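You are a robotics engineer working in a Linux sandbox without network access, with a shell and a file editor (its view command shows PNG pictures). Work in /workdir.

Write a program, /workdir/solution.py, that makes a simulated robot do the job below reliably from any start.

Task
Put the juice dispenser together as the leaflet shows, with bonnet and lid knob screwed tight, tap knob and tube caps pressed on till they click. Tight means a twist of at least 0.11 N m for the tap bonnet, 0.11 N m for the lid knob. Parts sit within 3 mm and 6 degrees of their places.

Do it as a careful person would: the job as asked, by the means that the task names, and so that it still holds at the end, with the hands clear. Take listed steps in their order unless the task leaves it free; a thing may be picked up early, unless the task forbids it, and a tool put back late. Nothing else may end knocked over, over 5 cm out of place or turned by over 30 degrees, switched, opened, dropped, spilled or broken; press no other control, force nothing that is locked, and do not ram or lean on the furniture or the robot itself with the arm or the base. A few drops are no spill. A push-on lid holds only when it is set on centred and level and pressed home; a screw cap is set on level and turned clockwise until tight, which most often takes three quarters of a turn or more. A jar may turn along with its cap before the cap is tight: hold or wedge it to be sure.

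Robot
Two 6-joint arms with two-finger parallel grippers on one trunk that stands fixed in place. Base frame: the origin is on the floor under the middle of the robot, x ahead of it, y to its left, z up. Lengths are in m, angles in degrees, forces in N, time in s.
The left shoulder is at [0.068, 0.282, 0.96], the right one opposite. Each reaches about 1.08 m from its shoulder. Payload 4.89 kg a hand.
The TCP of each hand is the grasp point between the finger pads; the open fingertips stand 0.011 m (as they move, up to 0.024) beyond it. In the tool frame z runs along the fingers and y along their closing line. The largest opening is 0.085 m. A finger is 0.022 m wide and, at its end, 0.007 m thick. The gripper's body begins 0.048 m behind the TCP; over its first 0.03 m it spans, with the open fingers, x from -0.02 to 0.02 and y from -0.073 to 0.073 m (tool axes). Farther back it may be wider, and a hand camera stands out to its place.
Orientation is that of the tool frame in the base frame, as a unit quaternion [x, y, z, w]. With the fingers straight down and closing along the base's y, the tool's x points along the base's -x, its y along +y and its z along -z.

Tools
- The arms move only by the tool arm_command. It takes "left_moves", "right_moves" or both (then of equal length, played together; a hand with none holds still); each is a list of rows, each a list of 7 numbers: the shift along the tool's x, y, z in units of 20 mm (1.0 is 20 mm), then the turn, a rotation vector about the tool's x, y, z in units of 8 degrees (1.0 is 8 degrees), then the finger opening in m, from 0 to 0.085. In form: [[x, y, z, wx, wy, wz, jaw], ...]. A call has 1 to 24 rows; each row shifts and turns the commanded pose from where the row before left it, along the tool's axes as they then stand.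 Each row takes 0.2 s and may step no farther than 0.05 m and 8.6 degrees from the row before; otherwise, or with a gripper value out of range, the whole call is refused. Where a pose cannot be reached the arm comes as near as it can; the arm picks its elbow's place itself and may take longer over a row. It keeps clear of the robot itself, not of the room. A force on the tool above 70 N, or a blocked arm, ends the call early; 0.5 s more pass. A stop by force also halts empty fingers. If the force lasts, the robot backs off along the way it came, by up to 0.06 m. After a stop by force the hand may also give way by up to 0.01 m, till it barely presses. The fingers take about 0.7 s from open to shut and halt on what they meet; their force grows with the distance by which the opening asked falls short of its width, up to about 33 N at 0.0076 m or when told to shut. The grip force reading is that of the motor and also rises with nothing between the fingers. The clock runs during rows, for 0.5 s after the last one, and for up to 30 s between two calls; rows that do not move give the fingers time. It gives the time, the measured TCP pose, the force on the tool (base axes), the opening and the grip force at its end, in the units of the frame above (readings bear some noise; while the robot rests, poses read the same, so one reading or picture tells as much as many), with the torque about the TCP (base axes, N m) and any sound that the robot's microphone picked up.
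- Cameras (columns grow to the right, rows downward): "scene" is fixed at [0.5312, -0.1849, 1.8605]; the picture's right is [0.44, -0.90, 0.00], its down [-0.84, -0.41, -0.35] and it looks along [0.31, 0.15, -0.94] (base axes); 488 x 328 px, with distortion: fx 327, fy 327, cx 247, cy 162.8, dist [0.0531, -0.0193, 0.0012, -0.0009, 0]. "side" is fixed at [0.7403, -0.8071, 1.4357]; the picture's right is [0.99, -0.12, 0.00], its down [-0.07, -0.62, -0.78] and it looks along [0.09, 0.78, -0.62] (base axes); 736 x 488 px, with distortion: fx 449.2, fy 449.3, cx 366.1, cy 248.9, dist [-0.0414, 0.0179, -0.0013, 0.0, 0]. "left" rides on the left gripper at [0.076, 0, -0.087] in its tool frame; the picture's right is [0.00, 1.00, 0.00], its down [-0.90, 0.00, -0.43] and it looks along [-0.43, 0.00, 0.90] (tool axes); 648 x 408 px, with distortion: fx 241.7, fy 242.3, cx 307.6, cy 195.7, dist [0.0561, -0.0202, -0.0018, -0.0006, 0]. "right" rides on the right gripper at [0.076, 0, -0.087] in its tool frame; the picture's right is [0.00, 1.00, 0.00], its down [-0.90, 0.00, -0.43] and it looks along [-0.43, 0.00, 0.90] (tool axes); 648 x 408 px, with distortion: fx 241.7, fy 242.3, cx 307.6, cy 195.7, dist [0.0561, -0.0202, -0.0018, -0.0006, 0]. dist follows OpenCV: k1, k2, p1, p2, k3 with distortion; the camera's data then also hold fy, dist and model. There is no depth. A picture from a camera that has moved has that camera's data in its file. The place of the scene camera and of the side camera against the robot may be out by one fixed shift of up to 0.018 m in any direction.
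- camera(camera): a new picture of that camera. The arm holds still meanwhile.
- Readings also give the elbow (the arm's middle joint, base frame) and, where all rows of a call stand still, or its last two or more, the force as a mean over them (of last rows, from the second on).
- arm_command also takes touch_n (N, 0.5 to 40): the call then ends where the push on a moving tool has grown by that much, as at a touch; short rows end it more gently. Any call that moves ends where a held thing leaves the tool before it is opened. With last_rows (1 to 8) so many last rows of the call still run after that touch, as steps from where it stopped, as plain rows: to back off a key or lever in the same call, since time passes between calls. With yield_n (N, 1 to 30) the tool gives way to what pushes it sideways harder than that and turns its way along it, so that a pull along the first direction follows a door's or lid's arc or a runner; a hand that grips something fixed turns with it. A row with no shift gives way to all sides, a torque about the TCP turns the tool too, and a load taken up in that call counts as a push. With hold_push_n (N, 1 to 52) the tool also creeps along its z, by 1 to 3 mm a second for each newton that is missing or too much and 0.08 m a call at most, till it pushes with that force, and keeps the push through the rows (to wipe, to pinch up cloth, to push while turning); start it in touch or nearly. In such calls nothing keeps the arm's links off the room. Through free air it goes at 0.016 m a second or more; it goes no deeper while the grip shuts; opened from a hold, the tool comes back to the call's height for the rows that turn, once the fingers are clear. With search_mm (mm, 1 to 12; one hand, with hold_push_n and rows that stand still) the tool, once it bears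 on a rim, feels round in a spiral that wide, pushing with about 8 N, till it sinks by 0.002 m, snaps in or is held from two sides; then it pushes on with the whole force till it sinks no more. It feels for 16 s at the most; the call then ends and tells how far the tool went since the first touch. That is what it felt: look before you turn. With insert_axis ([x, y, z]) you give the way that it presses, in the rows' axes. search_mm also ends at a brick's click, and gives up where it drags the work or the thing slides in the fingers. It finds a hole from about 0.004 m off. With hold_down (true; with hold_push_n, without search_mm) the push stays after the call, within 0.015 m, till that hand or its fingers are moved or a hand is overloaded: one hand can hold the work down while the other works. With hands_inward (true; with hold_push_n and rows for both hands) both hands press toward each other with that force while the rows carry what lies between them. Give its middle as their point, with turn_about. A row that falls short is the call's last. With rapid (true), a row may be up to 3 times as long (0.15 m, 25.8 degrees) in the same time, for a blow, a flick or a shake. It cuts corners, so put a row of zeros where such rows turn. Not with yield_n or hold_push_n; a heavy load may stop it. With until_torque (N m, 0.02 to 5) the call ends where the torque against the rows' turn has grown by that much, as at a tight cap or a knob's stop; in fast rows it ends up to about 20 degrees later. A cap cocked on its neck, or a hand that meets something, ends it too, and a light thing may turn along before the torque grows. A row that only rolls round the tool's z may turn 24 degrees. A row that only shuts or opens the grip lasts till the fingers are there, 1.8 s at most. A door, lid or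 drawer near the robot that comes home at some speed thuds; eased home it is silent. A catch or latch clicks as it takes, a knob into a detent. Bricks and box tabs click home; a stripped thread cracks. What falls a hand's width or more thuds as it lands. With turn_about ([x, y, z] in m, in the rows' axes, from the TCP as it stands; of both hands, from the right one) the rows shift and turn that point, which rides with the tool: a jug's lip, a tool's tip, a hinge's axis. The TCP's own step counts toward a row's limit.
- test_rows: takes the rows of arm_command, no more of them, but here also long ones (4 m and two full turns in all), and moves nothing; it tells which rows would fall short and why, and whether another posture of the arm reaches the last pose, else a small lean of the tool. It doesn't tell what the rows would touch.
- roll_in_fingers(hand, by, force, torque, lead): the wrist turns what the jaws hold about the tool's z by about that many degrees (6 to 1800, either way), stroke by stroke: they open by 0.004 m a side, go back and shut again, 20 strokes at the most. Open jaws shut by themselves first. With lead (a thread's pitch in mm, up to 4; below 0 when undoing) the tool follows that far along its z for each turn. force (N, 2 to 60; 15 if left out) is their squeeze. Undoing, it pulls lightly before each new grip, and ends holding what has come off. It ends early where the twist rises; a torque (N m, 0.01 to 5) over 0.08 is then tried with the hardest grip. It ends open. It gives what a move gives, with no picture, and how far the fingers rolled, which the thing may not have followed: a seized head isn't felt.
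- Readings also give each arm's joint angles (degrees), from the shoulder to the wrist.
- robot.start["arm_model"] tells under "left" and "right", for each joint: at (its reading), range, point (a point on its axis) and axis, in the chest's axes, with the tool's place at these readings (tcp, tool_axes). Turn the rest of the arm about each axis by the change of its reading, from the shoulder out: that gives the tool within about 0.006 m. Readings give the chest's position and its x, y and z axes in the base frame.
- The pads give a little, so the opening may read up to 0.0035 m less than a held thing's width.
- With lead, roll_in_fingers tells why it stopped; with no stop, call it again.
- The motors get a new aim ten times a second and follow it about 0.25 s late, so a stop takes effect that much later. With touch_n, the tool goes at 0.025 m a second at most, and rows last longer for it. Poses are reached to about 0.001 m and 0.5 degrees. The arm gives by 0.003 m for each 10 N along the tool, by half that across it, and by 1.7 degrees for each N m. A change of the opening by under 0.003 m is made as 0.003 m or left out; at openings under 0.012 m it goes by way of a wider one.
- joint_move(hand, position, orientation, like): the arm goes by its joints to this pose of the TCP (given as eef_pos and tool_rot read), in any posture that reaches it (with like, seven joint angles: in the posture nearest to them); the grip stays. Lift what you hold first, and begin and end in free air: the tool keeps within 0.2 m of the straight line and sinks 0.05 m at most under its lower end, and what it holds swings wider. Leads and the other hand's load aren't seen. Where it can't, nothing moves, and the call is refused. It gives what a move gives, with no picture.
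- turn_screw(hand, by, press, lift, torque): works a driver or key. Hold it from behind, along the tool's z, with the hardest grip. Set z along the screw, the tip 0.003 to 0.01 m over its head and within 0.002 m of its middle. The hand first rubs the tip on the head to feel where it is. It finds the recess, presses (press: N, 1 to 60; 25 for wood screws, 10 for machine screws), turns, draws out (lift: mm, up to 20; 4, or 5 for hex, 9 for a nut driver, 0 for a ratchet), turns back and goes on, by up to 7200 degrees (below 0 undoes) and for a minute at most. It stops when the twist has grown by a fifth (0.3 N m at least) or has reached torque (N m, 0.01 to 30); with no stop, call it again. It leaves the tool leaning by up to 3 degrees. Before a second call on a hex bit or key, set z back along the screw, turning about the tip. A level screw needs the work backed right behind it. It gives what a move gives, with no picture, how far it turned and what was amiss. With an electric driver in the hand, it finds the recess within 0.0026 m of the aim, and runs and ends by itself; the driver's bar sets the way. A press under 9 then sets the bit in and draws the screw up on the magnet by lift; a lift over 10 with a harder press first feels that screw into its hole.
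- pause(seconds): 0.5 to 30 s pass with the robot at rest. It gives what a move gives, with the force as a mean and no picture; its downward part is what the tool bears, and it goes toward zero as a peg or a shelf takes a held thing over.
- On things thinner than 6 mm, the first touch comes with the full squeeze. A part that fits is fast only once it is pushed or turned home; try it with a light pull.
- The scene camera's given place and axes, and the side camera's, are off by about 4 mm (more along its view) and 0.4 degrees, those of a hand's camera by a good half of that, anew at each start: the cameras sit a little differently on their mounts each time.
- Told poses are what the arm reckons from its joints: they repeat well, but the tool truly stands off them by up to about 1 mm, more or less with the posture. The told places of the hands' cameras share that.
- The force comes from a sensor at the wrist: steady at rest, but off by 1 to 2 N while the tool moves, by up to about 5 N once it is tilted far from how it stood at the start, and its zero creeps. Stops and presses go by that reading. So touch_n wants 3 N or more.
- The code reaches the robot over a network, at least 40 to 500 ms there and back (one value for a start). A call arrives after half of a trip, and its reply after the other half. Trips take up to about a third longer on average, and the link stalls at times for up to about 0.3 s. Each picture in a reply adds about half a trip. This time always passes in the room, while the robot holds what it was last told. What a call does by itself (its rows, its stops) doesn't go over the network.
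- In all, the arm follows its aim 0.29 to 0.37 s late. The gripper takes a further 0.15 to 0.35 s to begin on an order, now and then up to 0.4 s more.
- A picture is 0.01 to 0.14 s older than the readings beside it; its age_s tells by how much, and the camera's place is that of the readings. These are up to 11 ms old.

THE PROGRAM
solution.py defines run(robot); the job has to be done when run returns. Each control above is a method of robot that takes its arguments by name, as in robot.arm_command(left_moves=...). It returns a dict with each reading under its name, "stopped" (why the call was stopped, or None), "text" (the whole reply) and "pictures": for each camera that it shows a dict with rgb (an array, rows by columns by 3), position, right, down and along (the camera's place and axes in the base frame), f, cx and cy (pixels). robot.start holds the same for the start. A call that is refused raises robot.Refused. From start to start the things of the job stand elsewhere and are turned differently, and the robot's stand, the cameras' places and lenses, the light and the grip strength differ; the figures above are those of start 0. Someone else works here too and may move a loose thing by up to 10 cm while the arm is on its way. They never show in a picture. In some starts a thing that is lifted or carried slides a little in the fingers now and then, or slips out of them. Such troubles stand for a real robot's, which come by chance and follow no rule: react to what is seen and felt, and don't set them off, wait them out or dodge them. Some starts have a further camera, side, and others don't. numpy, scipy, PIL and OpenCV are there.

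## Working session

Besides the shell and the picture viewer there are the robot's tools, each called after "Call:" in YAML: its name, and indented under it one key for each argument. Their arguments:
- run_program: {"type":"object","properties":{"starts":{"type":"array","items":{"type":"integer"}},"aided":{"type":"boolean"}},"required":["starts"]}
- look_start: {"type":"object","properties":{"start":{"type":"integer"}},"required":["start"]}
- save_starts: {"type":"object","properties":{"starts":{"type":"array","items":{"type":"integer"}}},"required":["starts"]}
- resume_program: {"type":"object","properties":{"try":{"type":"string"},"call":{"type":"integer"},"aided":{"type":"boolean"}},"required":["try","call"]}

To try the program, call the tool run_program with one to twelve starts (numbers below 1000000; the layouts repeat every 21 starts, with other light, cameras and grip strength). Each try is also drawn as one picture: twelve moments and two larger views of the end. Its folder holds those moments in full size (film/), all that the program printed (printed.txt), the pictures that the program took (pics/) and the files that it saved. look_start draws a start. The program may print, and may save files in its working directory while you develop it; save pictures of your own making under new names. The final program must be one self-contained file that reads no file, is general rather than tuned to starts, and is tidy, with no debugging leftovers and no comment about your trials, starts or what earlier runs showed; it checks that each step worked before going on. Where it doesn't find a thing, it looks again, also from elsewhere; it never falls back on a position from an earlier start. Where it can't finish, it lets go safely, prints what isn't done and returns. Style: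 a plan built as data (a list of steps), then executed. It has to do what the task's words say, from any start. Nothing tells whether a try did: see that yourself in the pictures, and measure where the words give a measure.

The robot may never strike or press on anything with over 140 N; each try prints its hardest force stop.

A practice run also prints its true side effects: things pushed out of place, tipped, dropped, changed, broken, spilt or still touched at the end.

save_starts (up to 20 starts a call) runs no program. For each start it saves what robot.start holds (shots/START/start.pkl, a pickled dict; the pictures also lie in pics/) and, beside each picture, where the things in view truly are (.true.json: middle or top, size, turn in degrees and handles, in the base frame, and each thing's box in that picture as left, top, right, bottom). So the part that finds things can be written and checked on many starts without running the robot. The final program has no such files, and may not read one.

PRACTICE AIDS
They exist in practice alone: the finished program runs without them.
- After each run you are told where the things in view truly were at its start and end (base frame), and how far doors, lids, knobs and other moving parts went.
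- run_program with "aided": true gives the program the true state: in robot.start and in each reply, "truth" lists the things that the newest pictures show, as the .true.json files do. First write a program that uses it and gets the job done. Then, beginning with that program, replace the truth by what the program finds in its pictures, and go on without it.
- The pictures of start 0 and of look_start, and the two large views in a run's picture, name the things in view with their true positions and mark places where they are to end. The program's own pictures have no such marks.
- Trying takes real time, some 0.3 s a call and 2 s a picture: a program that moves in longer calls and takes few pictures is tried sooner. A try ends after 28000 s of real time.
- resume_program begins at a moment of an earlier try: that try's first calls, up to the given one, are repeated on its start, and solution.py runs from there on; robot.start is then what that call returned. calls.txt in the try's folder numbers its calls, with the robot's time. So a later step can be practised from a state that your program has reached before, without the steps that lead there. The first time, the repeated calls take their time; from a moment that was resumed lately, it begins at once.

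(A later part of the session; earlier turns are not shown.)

Call:
run_program:
  starts: [63,64,65,68,69,70,71,72,76,78,79,80]
  aided: true

```text
start 63: the program ran to its end; ended at 1811 s after 862 calls; force stops 0; side effects: none; picture: runs/025_start63/film.png
truly, at the start (base frame, m): juice dispenser stand middle [0.852, -0.007, 0.803], turned -89.0 degrees; drip pan middle [0.733, -0.386, 0.75], turned 119.0 degrees; drip grate middle [0.941, -0.382, 0.756], turned -4.0 degrees; juice tank middle [0.83, 0.199, 0.807], turned 85.0 degrees; tap plunger middle [0.706, -0.208, 0.769], turned 74.0 degrees; ice tube middle [1.006, 0.322, 0.796], turned 8.0 degrees; fruit infuser middle [0.862, 0.47, 0.796], turned 44.0 degrees; tank lid middle [0.922, -0.235, 0.759], turned -65.0 degrees; tap bonnet middle [0.665, 0.24, 0.748], turned 170.0 degrees; tap knob middle [0.664, 0.038, 0.753], turned 99.0 degrees; ice tube cap middle [0.717, 0.328, 0.747], turned -77.0 degrees; fruit infuser cap middle [0.643, 0.301, 0.747], turned -76.0 degrees; lid knob middle [0.854, -0.417, 0.754], turned 80.0 degrees
truly, at the end (base frame, m): juice dispenser stand middle [0.747, 0.092, 0.803], turned -91.0 degrees; drip pan middle [0.66, 0.094, 0.762], turned 89.0 degrees; drip grate middle [0.659, 0.094, 0.771], turned 88.0 degrees; juice tank middle [0.758, 0.09, 0.919], turned -91.0 degrees; tap plunger middle [0.666, 0.092, 0.897], turned 91.0 degrees; ice tube middle [0.792, 0.124, 0.912], turned 77.0 degrees; fruit infuser middle [0.759, 0.27, 0.756], turned -52.0 degrees; tank lid middle [0.736, -0.144, 0.759], turned 14.0 degrees; tap bonnet middle [0.666, 0.092, 0.894], turned -151.0 degrees; tap knob middle [0.666, 0.092, 0.929], turned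 104.0 degrees; ice tube cap middle [0.792, 0.124, 0.967], turned 167.0 degrees; fruit infuser cap middle [0.643, 0.301, 0.747], turned -76.0 degrees; lid knob middle [0.854, -0.417, 0.754], turned 80.0 degrees
Trying to position the stand: the stand does not slide
Trying to place the tank: the tank slid in the fingers
Trying to place the infuser: the left arm was stopped on its way: stopped in row 6 (left hand): the held thing left the tool; the commanded pose is now the measured one
Trying to place the infuser: the infuser is not to be seen
Trying to place the infuser: the infuser is not to be seen
Trying to place the lid: the right arm was stopped on its way down: stopped in row 24 (right hand): the held thing left the tool; the commanded pose is now the measured one
Trying to place the lid: the tank is not where it was
Trying to place the lid: the tank is not where it was
The dispenser is put together.

start 64: the program ran to its end; ended at 1396 s after 768 calls; force stops 0; side effects: none; picture: runs/025_start64/film.png
truly, at the start (base frame, m): juice dispenser stand middle [0.778, -0.258, 0.803], turned 78.0 degrees; drip pan middle [0.62, -0.418, 0.75], turned -22.0 degrees; drip grate middle [0.611, -0.685, 0.756], turned 36.0 degrees; juice tank middle [0.869, -0.073, 0.807], turned 67.0 degrees; tap plunger middle [0.714, -0.002, 0.769], turned -93.0 degrees; ice tube middle [0.832, 0.078, 0.796], turned 68.0 degrees; fruit infuser middle [0.691, -0.096, 0.796], turned 173.0 degrees; tank lid middle [0.761, -0.553, 0.759], turned -20.0 degrees; tap bonnet middle [0.674, 0.073, 0.748], turned -10.0 degrees; tap knob middle [0.701, 0.136, 0.753], turned 14.0 degrees; ice tube cap middle [0.961, 0.171, 0.747], turned -171.0 degrees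; fruit infuser cap middle [0.756, 0.289, 0.747], turned 71.0 degrees; lid knob middle [0.628, -0.54, 0.754], turned -163.0 degrees
truly, at the end (base frame, m): juice dispenser stand middle [0.763, -0.228, 0.803], turned 81.0 degrees; drip pan middle [0.848, -0.242, 0.762], turned -99.0 degrees; drip grate middle [0.848, -0.242, 0.771], turned 80.0 degrees; juice tank middle [0.752, -0.227, 0.919], turned 80.0 degrees; tap plunger middle [0.843, -0.243, 0.897], turned -106.0 degrees; ice tube middle [0.714, -0.255, 0.912], turned -50.0 degrees; fruit infuser middle [0.726, -0.187, 0.912], turned -125.0 degrees; tank lid middle [0.734, 0.122, 0.759], turned 48.0 degrees; tap bonnet middle [0.843, -0.243, 0.894], turned 96.0 degrees; tap knob middle [0.843, -0.243, 0.929], turned -14.0 degrees; ice tube cap middle [0.714, -0.255, 0.967], turned -109.0 degrees; fruit infuser cap middle [0.726, -0.187, 0.967], turned 119.0 degrees; lid knob middle [0.628, -0.54, 0.754], turned -163.0 degrees
Trying to place the tank: the tank is not where it was
Trying to press the tap knob: the tap knob does not sit in its place
Trying to place the lid: the stand is not where it was
Trying to place the lid: the stand is not where it was
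Trying to place the lid: the stand is not where it was
The dispenser is put together.

start 65: the program ran to its end; ended at 1872 s after 1146 calls; force stops 0; side effects: jd pull on the floor; picture: runs/025_start65/film.png
truly, at the start (base frame, m): juice dispenser stand middle [0.774, 0.222, 0.803], turned -74.0 degrees; drip pan middle [0.671, 0.02, 0.75], turned 99.0 degrees; drip grate middle [0.787, -0.195, 0.756], turned -78.0 degrees; juice tank middle [0.79, 0.459, 0.807], turned -79.0 degrees; tap plunger middle [0.721, 0.34, 0.769], turned -38.0 degrees; ice tube middle [0.892, 0.61, 0.796], turned -1.0 degrees; fruit infuser middle [0.708, 0.632, 0.796], turned -134.0 degrees; tank lid middle [0.836, 0.014, 0.759], turned -61.0 degrees; tap bonnet middle [0.604, 0.668, 0.748], turned -150.0 degrees; tap knob middle [0.611, 0.366, 0.753], turned -92.0 degrees; ice tube cap middle [0.607, 0.575, 0.747], turned -110.0 degrees; fruit infuser cap middle [0.876, 0.705, 0.747], turned 110.0 degrees; lid knob middle [0.9, -0.179, 0.754], turned -180.0 degrees
truly, at the end (base frame, m): juice dispenser stand middle [0.719, 0.172, 0.803], turned -76.0 degrees; drip pan middle [0.636, 0.151, 0.762], turned 105.0 degrees; drip grate middle [0.635, 0.15, 0.771], turned -75.0 degrees; juice tank middle [0.73, 0.177, 0.919], turned -76.0 degrees; tap plunger middle [0.641, 0.154, 0.897], turned -50.0 degrees; ice tube middle [0.754, 0.218, 0.912], turned -147.0 degrees; fruit infuser middle [0.77, 0.15, 0.912], turned 124.0 degrees; tank lid middle [0.762, 0.185, 0.998], turned -41.0 degrees; tap bonnet middle [0.641, 0.154, 0.894], turned 154.0 degrees; tap knob middle [0.76, 1.765, 0.012], turned 60.0 degrees; ice tube cap middle [0.754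, 0.218, 0.967], turned 148.0 degrees; fruit infuser cap middle [0.77, 0.15, 0.967], turned 8.0 degrees; lid knob middle [0.762, 0.185, 1.02], turned -145.0 degrees
Trying to place the tank: the tank slid in the fingers
Trying to place the tap knob: the tap knob does not enter its seat
Trying to place the tap knob: the tap knob does not sit in its place
Trying to place the tap knob: the tap knob is not to be seen
Trying to place the ice tube: the tank is not where it was
Trying to place the ice tube: the ice tube does not enter its seat
The dispenser is put together.

start 68: the program ran to its end; ended at 1905 s after 1100 calls; force stops 0; side effects: none; picture: runs/025_start68/film.png
truly, at the start (base frame, m): juice dispenser stand middle [0.787, 0.143, 0.803], turned -91.0 degrees; drip pan middle [0.659, -0.105, 0.75], turned -150.0 degrees; drip grate middle [0.764, -0.227, 0.756], turned -164.0 degrees; juice tank middle [0.772, 0.346, 0.807], turned -93.0 degrees; tap plunger middle [0.624, 0.042, 0.769], turned -25.0 degrees; ice tube middle [0.923, 0.5, 0.796], turned -125.0 degrees; fruit infuser middle [0.665, 0.492, 0.796], turned -172.0 degrees; tank lid middle [0.83, -0.062, 0.759], turned -91.0 degrees; tap bonnet middle [0.616, 0.357, 0.748], turned -5.0 degrees; tap knob middle [0.96, 0.416, 0.753], turned 130.0 degrees; ice tube cap middle [0.603, 0.562, 0.747], turned -147.0 degrees; fruit infuser cap middle [0.848, 0.614, 0.747], turned -94.0 degrees; lid knob middle [0.744, -0.309, 0.754], turned -22.0 degrees
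truly, at the end (base frame, m): juice dispenser stand middle [0.759, 0.124, 0.803], turned -91.0 degrees; drip pan middle [0.673, 0.126, 0.762], turned -92.0 degrees; drip grate middle [0.673, 0.127, 0.771], turned -92.0 degrees; juice tank middle [0.769, 0.123, 0.919], turned -91.0 degrees; tap plunger middle [0.676, 0.125, 0.897], turned -22.0 degrees; ice tube middle [0.802, 0.155, 0.912], turned -54.0 degrees; fruit infuser middle [0.8, 0.086, 0.912], turned 78.0 degrees; tank lid middle [0.83, -0.062, 0.759], turned -91.0 degrees; tap bonnet middle [0.676, 0.125, 0.894], turned -26.0 degrees; tap knob middle [0.675, 0.125, 0.93], turned 125.0 degrees; ice tube cap middle [0.802, 0.155, 0.967], turned 99.0 degrees; fruit infuser cap middle [0.647, -0.075, 0.748], turned -179.0 degrees; lid knob middle [0.744, -0.309, 0.754], turned -22.0 degrees
Trying to screw the bonnet: the bonnet does not sit in its place
Trying to screw the bonnet: the bonnet does not sit in its place
Trying to screw the bonnet: the bonnet does not sit in its place
Trying to place the tap knob: the tap knob does not sit in its place
Trying to place the tap knob: the tap knob is not to be seen
Trying to place the tap knob: the tap knob is not to be seen
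Trying to place the infuser cap: the left arm was stopped on its way: stopped in row 8 (left hand): the held thing left the tool; the commanded pose is now the measured one
Trying to place the infuser cap: the infuser cap does not enter its seat
Trying to place the infuser cap: the infuser cap does not enter its seat
Not done: place the lid, place the lid knob, screw the lid knob

start 69: the program ran to its end; ended at 1395 s after 708 calls; force stops 0; side effects: none; picture: runs/025_start69/film.png
truly, at the start (base frame, m): juice dispenser stand middle [0.8, -0.079, 0.803], turned -96.0 degrees; drip pan middle [0.657, -0.236, 0.75], turned 86.0 degrees; drip grate middle [0.652, -0.396, 0.756], turned -148.0 degrees; juice tank middle [0.865, 0.124, 0.807], turned -94.0 degrees; tap plunger middle [1.013, 0.002, 0.769], turned -140.0 degrees; ice tube middle [1.002, -0.127, 0.796], turned -6.0 degrees; fruit infuser middle [0.803, 0.429, 0.796], turned -144.0 degrees; tank lid middle [0.835, -0.274, 0.759], turned -101.0 degrees; tap bonnet middle [0.722, 0.259, 0.748], turned -91.0 degrees; tap knob middle [0.732, 0.313, 0.753], turned -8.0 degrees; ice tube cap middle [0.937, 0.249, 0.747], turned 38.0 degrees; fruit infuser cap middle [0.705, 0.082, 0.747], turned -158.0 degrees; lid knob middle [0.783, -0.416, 0.754], turned -47.0 degrees
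truly, at the end (base frame, m): juice dispenser stand middle [0.738, -0.038, 0.803], turned -94.0 degrees; drip pan middle [0.652, -0.032, 0.762], turned 86.0 degrees; drip grate middle [0.652, -0.032, 0.771], turned -93.0 degrees; juice tank middle [0.751, -0.039, 0.919], turned -94.0 degrees; tap plunger middle [0.659, -0.032, 0.897], turned -121.0 degrees; ice tube middle [0.785, -0.007, 0.912], turned 61.0 degrees; fruit infuser middle [0.78, -0.077, 0.912], turned 126.0 degrees; tank lid middle [0.783, -0.041, 0.998], turned -71.0 degrees; tap bonnet middle [0.659, -0.032, 0.894], turned -170.0 degrees; tap knob middle [0.659, -0.032, 0.929], turned -51.0 degrees; ice tube cap middle [0.785, -0.007, 0.967], turned -51.0 degrees; fruit infuser cap middle [0.78, -0.077, 0.967], turned -121.0 degrees; lid knob middle [0.783, -0.041, 1.02], turned -15.0 degrees
Trying to position the stand: the stand is not where it was
Trying to place the plunger: the left arm finds no free way
The dispenser is put together.

start 70: the program ran to its end; ended at 1401 s after 832 calls; force stops 0; side effects: none; picture: runs/025_start70/film.png
truly, at the start (base frame, m): juice dispenser stand middle [0.814, -0.083, 0.803], turned -105.0 degrees; drip pan middle [0.65, -0.262, 0.75], turned -79.0 degrees; drip grate middle [0.727, -0.458, 0.756], turned -9.0 degrees; juice tank middle [0.822, 0.123, 0.807], turned -100.0 degrees; tap plunger middle [0.804, 0.33, 0.769], turned 109.0 degrees; ice tube middle [0.945, 0.289, 0.796], turned 76.0 degrees; fruit infuser middle [0.994, 0.134, 0.796], turned -147.0 degrees; tank lid middle [0.827, -0.318, 0.759], turned -165.0 degrees; tap bonnet middle [0.678, 0.201, 0.748], turned -156.0 degrees; tap knob middle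 [0.645, -0.077, 0.753], turned 82.0 degrees; ice tube cap middle [0.646, 0.12, 0.747], turned -60.0 degrees; fruit infuser cap middle [0.768, 0.261, 0.747], turned 149.0 degrees; lid knob middle [0.564, -0.311, 0.754], turned 89.0 degrees
truly, at the end (base frame, m): juice dispenser stand middle [0.78, -0.096, 0.803], turned -105.0 degrees; drip pan middle [0.697, -0.073, 0.762], turned -106.0 degrees; drip grate middle [0.697, -0.073, 0.771], turned 74.0 degrees; juice tank middle [0.792, -0.1, 0.919], turned -106.0 degrees; tap plunger middle [0.703, -0.074, 0.897], turned 72.0 degrees; ice tube middle [0.833, -0.076, 0.912], turned 98.0 degrees; fruit infuser middle [0.994, 0.134, 0.796], turned -147.0 degrees; tank lid middle [0.824, -0.11, 0.998], turned -143.0 degrees; tap bonnet middle [0.703, -0.074, 0.894], turned -179.0 degrees; tap knob middle [0.703, -0.074, 0.929], turned 99.0 degrees; ice tube cap middle [0.833, -0.076, 0.968], turned -24.0 degrees; fruit infuser cap middle [0.768, 0.261, 0.747], turned 149.0 degrees; lid knob middle [0.824, -0.11, 1.023], turned 110.0 degrees
Trying to position the stand: the stand does not slide
Trying to place the infuser: no hand can get at the infuser's seat
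Trying to place the infuser: no hand can get at the infuser's seat
Trying to place the infuser: no hand can get at the infuser's seat
Trying to press the ice cap: no hand can press the ice cap
Trying to press the ice cap: no hand can press the ice cap
Trying to press the ice cap: no hand can press the ice cap
Trying to screw the lid knob: no hand can turn the lid knob
Trying to screw the lid knob: no hand can turn the lid knob
Trying to screw the lid knob: no hand can turn the lid knob
The dispenser is put together.

start 71: the program ran to its end; ended at 1256 s after 719 calls; force stops 0; side effects: none; picture: runs/025_start71/film.png
truly, at the start (base frame, m): juice dispenser stand middle [0.814, 0.257, 0.803], turned -79.0 degrees; drip pan middle [0.71, 0.029, 0.75], turned 46.0 degrees; drip grate middle [0.756, -0.13, 0.756], turned 23.0 degrees; juice tank middle [0.853, 0.481, 0.807], turned 97.0 degrees; tap plunger middle [0.638, 0.285, 0.769], turned -36.0 degrees; ice tube middle [0.571, 0.526, 0.796], turned -37.0 degrees; fruit infuser middle [0.635, 0.47, 0.796], turned -93.0 degrees; tank lid middle [0.934, 0.037, 0.759], turned -64.0 degrees; tap bonnet middle [0.532, 0.677, 0.748], turned -79.0 degrees; tap knob middle [0.591, 0.666, 0.753], turned -54.0 degrees; ice tube cap middle [0.888, 0.702, 0.747], turned -22.0 degrees; fruit infuser cap middle [0.76, 0.629, 0.747], turned -138.0 degrees; lid knob middle [0.948, -0.177, 0.754], turned 159.0 degrees
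truly, at the end (base frame, m): juice dispenser stand middle [0.746, 0.14, 0.803], turned -77.0 degrees; drip pan middle [0.662, 0.12, 0.762], turned 103.0 degrees; drip grate middle [0.662, 0.12, 0.771], turned 102.0 degrees; juice tank middle [0.758, 0.143, 0.919], turned -77.0 degrees; tap plunger middle [0.668, 0.123, 0.897], turned -51.0 degrees; ice tube middle [0.783, 0.183, 0.912], turned -144.0 degrees; fruit infuser middle [0.798, 0.115, 0.912], turned 175.0 degrees; tank lid middle [0.791, 0.15, 0.998], turned -82.0 degrees; tap bonnet middle [0.668, 0.123, 0.894], turned -142.0 degrees; tap knob middle [0.668, 0.123, 0.929], turned -132.0 degrees; ice tube cap middle [0.783, 0.183, 0.967], turned -129.0 degrees; fruit infuser cap middle [0.798, 0.115, 0.967], turned 114.0 degrees; lid knob middle [0.791, 0.15, 1.02], turned -170.0 degrees
Trying to place the tank: the stand is not where it was
The dispenser is put together.

start 72: the program ran to its end; ended at 303 s after 166 calls; force stops 0; side effects: none; picture: runs/025_start72/film.png
truly, at the start (base frame, m): juice dispenser stand middle [0.83, -0.052, 0.803], turned -107.0 degrees; drip pan middle [0.646, -0.216, 0.75], turned 112.0 degrees; drip grate middle [0.751, -0.244, 0.756], turned -102.0 degrees; juice tank middle [0.904, 0.167, 0.807], turned -110.0 degrees; tap plunger middle [0.753, 0.214, 0.769], turned -178.0 degrees; ice tube middle [1.027, 0.281, 0.796], turned 69.0 degrees; fruit infuser middle [0.787, 0.394, 0.796], turned -93.0 degrees; tank lid middle [0.884, -0.281, 0.759], turned -1.0 degrees; tap bonnet middle [0.847, 0.323, 0.748], turned 12.0 degrees; tap knob middle [1.071, 0.213, 0.753], turned 155.0 degrees; ice tube cap middle [0.859, 0.456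, 0.747], turned 106.0 degrees; fruit infuser cap middle [0.923, 0.376, 0.747], turned 169.0 degrees; lid knob middle [0.758, -0.44, 0.754], turned 14.0 degrees
truly, at the end (base frame, m): juice dispenser stand middle [0.821, -0.055, 0.803], turned -107.0 degrees; drip pan middle [0.646, -0.216, 0.75], turned 112.0 degrees; drip grate middle [0.751, -0.244, 0.756], turned -102.0 degrees; juice tank middle [0.904, 0.167, 0.807], turned -110.0 degrees; tap plunger middle [0.753, 0.214, 0.769], turned -178.0 degrees; ice tube middle [1.027, 0.281, 0.796], turned 69.0 degrees; fruit infuser middle [0.787, 0.394, 0.796], turned -93.0 degrees; tank lid middle [0.654, -0.376, 0.759], turned -5.0 degrees; tap bonnet middle [0.847, 0.323, 0.748], turned 12.0 degrees; tap knob middle [1.071, 0.213, 0.753], turned 155.0 degrees; ice tube cap middle [0.859, 0.456, 0.747], turned 106.0 degrees; fruit infuser cap middle [0.923, 0.376, 0.747], turned 169.0 degrees; lid knob middle [0.758, -0.44, 0.754], turned 14.0 degrees
Trying to position the stand: the stand does not slide
Trying to position the stand: the fingers did not get hold of the stand
Trying to position the stand: the fingers did not get hold of the stand
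Not done: place the pan, place the grate, place the tank, place the plunger, place the bonnet, screw the bonnet, place the tap knob, press the tap knob, straighten the tank, place the ice tube, place the infuser, place the ice cap, press the ice cap, place the infuser cap, press the infuser cap, place the lid, place the lid knob, screw the lid knob

start 76: the program ran to its end; ended at 187 s after 104 calls; force stops 0; side effects: jd pan is still touched; picture: runs/025_start76/film.png
truly, at the start (base frame, m): juice dispenser stand middle [0.833, 0.023, 0.803], turned 91.0 degrees; drip pan middle [0.707, -0.161, 0.75], turned -7.0 degrees; drip grate middle [0.706, -0.296, 0.756], turned 16.0 degrees; juice tank middle [0.973, 0.342, 0.807], turned -167.0 degrees; tap plunger middle [0.8, -0.127, 0.769], turned 56.0 degrees; ice tube middle [0.786, 0.318, 0.796], turned 13.0 degrees; fruit infuser middle [0.698, 0.171, 0.796], turned -172.0 degrees; tank lid middle [0.904, -0.251, 0.759], turned -55.0 degrees; tap bonnet middle [0.695, 0.374, 0.748], turned -6.0 degrees; tap knob middle [0.651, 0.044, 0.753], turned 72.0 degrees; ice tube cap middle [0.688, 0.549, 0.747], turned -157.0 degrees; fruit infuser cap middle [0.694, 0.284, 0.747], turned 41.0 degrees; lid knob middle [0.787, -0.412, 0.754], turned 153.0 degrees
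truly, at the end (base frame, m): juice dispenser stand middle [0.776, -0.024, 0.803], turned 93.0 degrees; drip pan middle [0.704, -0.143, 0.875], turned -45.0 degrees; drip grate middle [0.706, -0.296, 0.756], turned 16.0 degrees; juice tank middle [0.973, 0.342, 0.807], turned -167.0 degrees; tap plunger middle [0.8, -0.127, 0.769], turned 56.0 degrees; ice tube middle [0.786, 0.318, 0.796], turned 13.0 degrees; fruit infuser middle [0.698, 0.171, 0.796], turned -172.0 degrees; tank lid middle [0.904, -0.251, 0.759], turned -55.0 degrees; tap bonnet middle [0.695, 0.374, 0.748], turned -6.0 degrees; tap knob middle [0.621, 0.225, 0.753], turned 98.0 degrees; ice tube cap middle [0.688, 0.549, 0.747], turned -157.0 degrees; fruit infuser cap middle [0.694, 0.284, 0.747], turned 41.0 degrees; lid knob middle [0.787, -0.412, 0.754], turned 153.0 degrees
Trying to place the pan: the right arm was stopped on its way down: stopped in row 4 (right hand): the force on the tool changed by as much as was asked; the commanded pose now lies on the row's line, as far along as the tool got
Trying to place the pan: the right arm was stopped on its way down: stopped in row 4 (right hand): the force on the tool changed by as much as was asked; the commanded pose now lies on the row's line, as far along as the tool got
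Trying to place the pan: the right arm was stopped on its way down: stopped in row 5 (right hand): the force on the tool changed by as much as was asked; the commanded pose now lies on the row's line, as far along as the tool got
Trying to place the tank: the right arm was stopped on its way down: stopped in row 5 (right hand): the force on the tool changed by as much as was asked; the commanded pose now lies on the row's line, as far along as the tool got
Trying to place the tank: the right arm was stopped on its way down: stopped in row 4 (right hand): the force on the tool changed by as much as was asked; the commanded pose now lies on the row's line, as far along as the tool got
Trying to place the tank: the right arm was stopped on its way down: stopped in row 5 (right hand): the force on the tool changed by as much as was asked; the commanded pose now lies on the row's line, as far along as the tool got
Taking the hands away: the right arm was stopped on its way down: stopped in row 4 (right hand): the force on the tool changed by as much as was asked; the commanded pose now lies on the row's line, as far along as the tool got
Not done: place the plunger, place the bonnet, screw the bonnet, place the tap knob, press the tap knob, straighten the tank, place the ice tube, place the infuser, place the ice cap, press the ice cap, place the infuser cap, press the infuser cap, place the lid, place the lid knob, screw the lid knob

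start 78: the program ran to its end; ended at 2176 s after 1169 calls; force stops 0; side effects: none; picture: runs/025_start78/film.png
truly, at the start (base frame, m): juice dispenser stand middle [0.8, 0.016, 0.803], turned -98.0 degrees; drip pan middle [0.7, -0.184, 0.75], turned 104.0 degrees; drip grate middle [0.784, -0.448, 0.756], turned -40.0 degrees; juice tank middle [1.003, 0.252, 0.807], turned -87.0 degrees; tap plunger middle [0.873, -0.156, 0.769], turned -63.0 degrees; ice tube middle [1.124, 0.389, 0.796], turned 155.0 degrees; fruit infuser middle [0.658, 0.279, 0.796], turned -89.0 degrees; tank lid middle [0.87, -0.278, 0.759], turned -98.0 degrees; tap bonnet middle [0.781, 0.366, 0.748], turned 87.0 degrees; tap knob middle [0.625, 0.327, 0.753], turned 100.0 degrees; ice tube cap middle [0.747, 0.276, 0.747], turned -104.0 degrees; fruit infuser cap middle [0.731, 0.174, 0.747], turned 26.0 degrees; lid knob middle [0.875, -0.434, 0.754], turned 154.0 degrees
truly, at the end (base frame, m): juice dispenser stand middle [0.773, 0.112, 0.803], turned -100.0 degrees; drip pan middle [0.688, 0.128, 0.762], turned 80.0 degrees; drip grate middle [0.688, 0.128, 0.771], turned -100.0 degrees; juice tank middle [0.785, 0.111, 0.919], turned -101.0 degrees; tap plunger middle [0.694, 0.128, 0.897], turned -55.0 degrees; ice tube middle [0.823, 0.138, 0.912], turned -145.0 degrees; fruit infuser middle [0.81, 0.069, 0.912], turned 163.0 degrees; tank lid middle [0.817, 0.104, 0.998], turned -79.0 degrees; tap bonnet middle [0.694, 0.128, 0.894], turned 70.0 degrees; tap knob middle [0.694, 0.128, 0.929], turned 150.0 degrees; ice tube cap middle [0.823, 0.138, 0.967], turned -29.0 degrees; fruit infuser cap middle [0.81, 0.069, 0.967], turned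 -122.0 degrees; lid knob middle [0.817, 0.104, 1.02], turned -158.0 degrees
Trying to place the pan: the right arm was stopped: stopped in row 3 (right hand): the held thing left the tool; the commanded pose is now the measured one
Trying to place the pan: the right arm was stopped on its way: stopped in row 4 (right hand): the held thing left the tool; the commanded pose is now the measured one
Trying to place the tap knob: the tap knob does not enter its seat
Trying to place the infuser cap: the infuser cap does not enter its seat
Trying to place the lid: the right arm was stopped on its way: stopped in row 4 (right hand): the held thing left the tool; the commanded pose is now the measured one
The dispenser is put together.

start 79: the program ran to its end; ended at 1439 s after 820 calls; force stops 0; side effects: none; picture: runs/025_start79/film.png
truly, at the start (base frame, m): juice dispenser stand middle [0.858, -0.177, 0.803], turned -100.0 degrees; drip pan middle [0.659, -0.342, 0.75], turned 157.0 degrees; drip grate middle [0.697, -0.654, 0.756], turned 145.0 degrees; juice tank middle [1.022, 0.03, 0.807], turned 86.0 degrees; tap plunger middle [0.876, -0.344, 0.769], turned 56.0 degrees; ice tube middle [0.896, 0.257, 0.796], turned -138.0 degrees; fruit infuser middle [0.707, 0.206, 0.796], turned 29.0 degrees; tank lid middle [0.815, -0.474, 0.759], turned -106.0 degrees; tap bonnet middle [0.802, 0.002, 0.748], turned 66.0 degrees; tap knob middle [0.642, -0.249, 0.753], turned -108.0 degrees; ice tube cap middle [0.728, 0.015, 0.747], turned -76.0 degrees; fruit infuser cap middle [0.808, 0.159, 0.747], turned -168.0 degrees; lid knob middle [0.639, -0.518, 0.754], turned 37.0 degrees
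truly, at the end (base frame, m): juice dispenser stand middle [0.772, -0.098, 0.803], turned -100.0 degrees; drip pan middle [0.687, -0.083, 0.762], turned 80.0 degrees; drip grate middle [0.687, -0.084, 0.771], turned 80.0 degrees; juice tank middle [0.784, -0.101, 0.919], turned -100.0 degrees; tap plunger middle [0.694, -0.084, 0.897], turned 76.0 degrees; ice tube middle [0.822, -0.073, 0.912], turned -96.0 degrees; fruit infuser middle [0.81, -0.142, 0.912], turned -96.0 degrees; tank lid middle [0.817, -0.107, 0.998], turned -81.0 degrees; tap bonnet middle [0.693, -0.084, 0.894], turned 60.0 degrees; tap knob middle [0.694, -0.084, 0.929], turned -98.0 degrees; ice tube cap middle [0.822, -0.073, 0.967], turned 66.0 degrees; fruit infuser cap middle [0.81, -0.142, 0.967], turned -127.0 degrees; lid knob middle [0.817, -0.107, 1.02], turned 77.0 degrees
Trying to position the stand: the right arm was stopped: stopped in row 3 (right hand): the held thing left the tool; the commanded pose is now the measured one
Trying to place the tank: the tank is not where it was
Trying to place the plunger: the plunger slid in the fingers
The dispenser is put together.

start 80: the program ran to its end; ended at 1749 s after 784 calls; force stops 0; side effects: jd core cap on the floor; picture: runs/025_start80/film.png
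truly, at the start (base frame, m): juice dispenser stand middle [0.752, -0.158, 0.803], turned -97.0 degrees; drip pan middle [0.682, -0.329, 0.75], turned 180.0 degrees; drip grate middle [0.673, -0.467, 0.756], turned -107.0 degrees; juice tank middle [0.844, 0.074, 0.807], turned -51.0 degrees; tap plunger middle [0.938, -0.103, 0.769], turned 15.0 degrees; ice tube middle [0.673, 0.163, 0.796], turned 75.0 degrees; fruit infuser middle [0.99, 0.257, 0.796], turned 11.0 degrees; tank lid middle [0.863, -0.38, 0.759], turned -103.0 degrees; tap bonnet middle [0.953, 0.334, 0.748], turned 103.0 degrees; tap knob middle [0.661, 0.073, 0.753], turned -106.0 degrees; ice tube cap middle [0.851, 0.314, 0.747], turned -103.0 degrees; fruit infuser cap middle [0.713, 0.293, 0.747], turned 20.0 degrees; lid knob middle [0.912, -0.251, 0.754], turned 153.0 degrees
truly, at the end (base frame, m): juice dispenser stand middle [0.752, -0.158, 0.803], turned -97.0 degrees; drip pan middle [0.666, -0.148, 0.762], turned -97.0 degrees; drip grate middle [0.666, -0.148, 0.771], turned -97.0 degrees; juice tank middle [0.764, -0.159, 0.919], turned -97.0 degrees; tap plunger middle [0.672, -0.147, 0.897], turned 40.0 degrees; ice tube middle [0.8, -0.13, 0.912], turned 120.0 degrees; fruit infuser middle [0.792, -0.198, 0.912], turned 55.0 degrees; tank lid middle [0.796, -0.162, 0.998], turned -86.0 degrees; tap bonnet middle [0.672, -0.147, 0.894], turned 87.0 degrees; tap knob middle [0.672, -0.147, 0.929], turned -138.0 degrees; ice tube cap middle [0.385, 0.377, 0.007], turned 79.0 degrees; fruit infuser cap middle [0.792, -0.198, 0.967], turned 50.0 degrees; lid knob middle [0.796, -0.162, 1.02], turned 46.0 degrees
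Trying to place the ice cap: the ice cap is not where it was
Trying to place the ice cap: the left arm was stopped on its way: stopped in row 6 (left hand): the held thing left the tool; the commanded pose is now the measured one
Trying to place the ice cap: the ice cap is not to be seen
Trying to place the lid: the tank is not where it was
The dispenser is put together.
```

```bash
cd /workdir && ls && wc -l src/*.py && ls runs | tail -20
```

```text
__pycache__
build.sh
bundle.py
dev.py
ed.py
fd1.py
fh.py
fitdim.py
geo.py
lay.py
lib0.py
mkmed.py
mock.py
mont.py
ortho.py
pics
runs
shots
show.py
solution.py
src
src_old
start0
t1.py
t2.py
t3.py
t4.py
t5.py
t6.py
t7.py
v
  178 src/a_core.py
  128 src/b_shapes.py
  252 src/c_vision.py
  134 src/c_wfind.py
  212 src/d_motion.py
   99 src/e_grasps.py
  239 src/f_plan.py
  382 src/g_job.py
   19 src/x_dev.py
   46 src/y_data.py
  113 src/y_exp.py
   18 src/y_servo.py
   81 src/z_log.py
   18 src/z_run.py
 1919 total
018_start2
019_start2
020_start2
021_start2
022_start23
023_start23
024_start66
024_start67
025_start63
025_start64
025_start65
025_start68
025_start69
025_start70
025_start71
025_start72
025_start76
025_start78
025_start79
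025_start80
```

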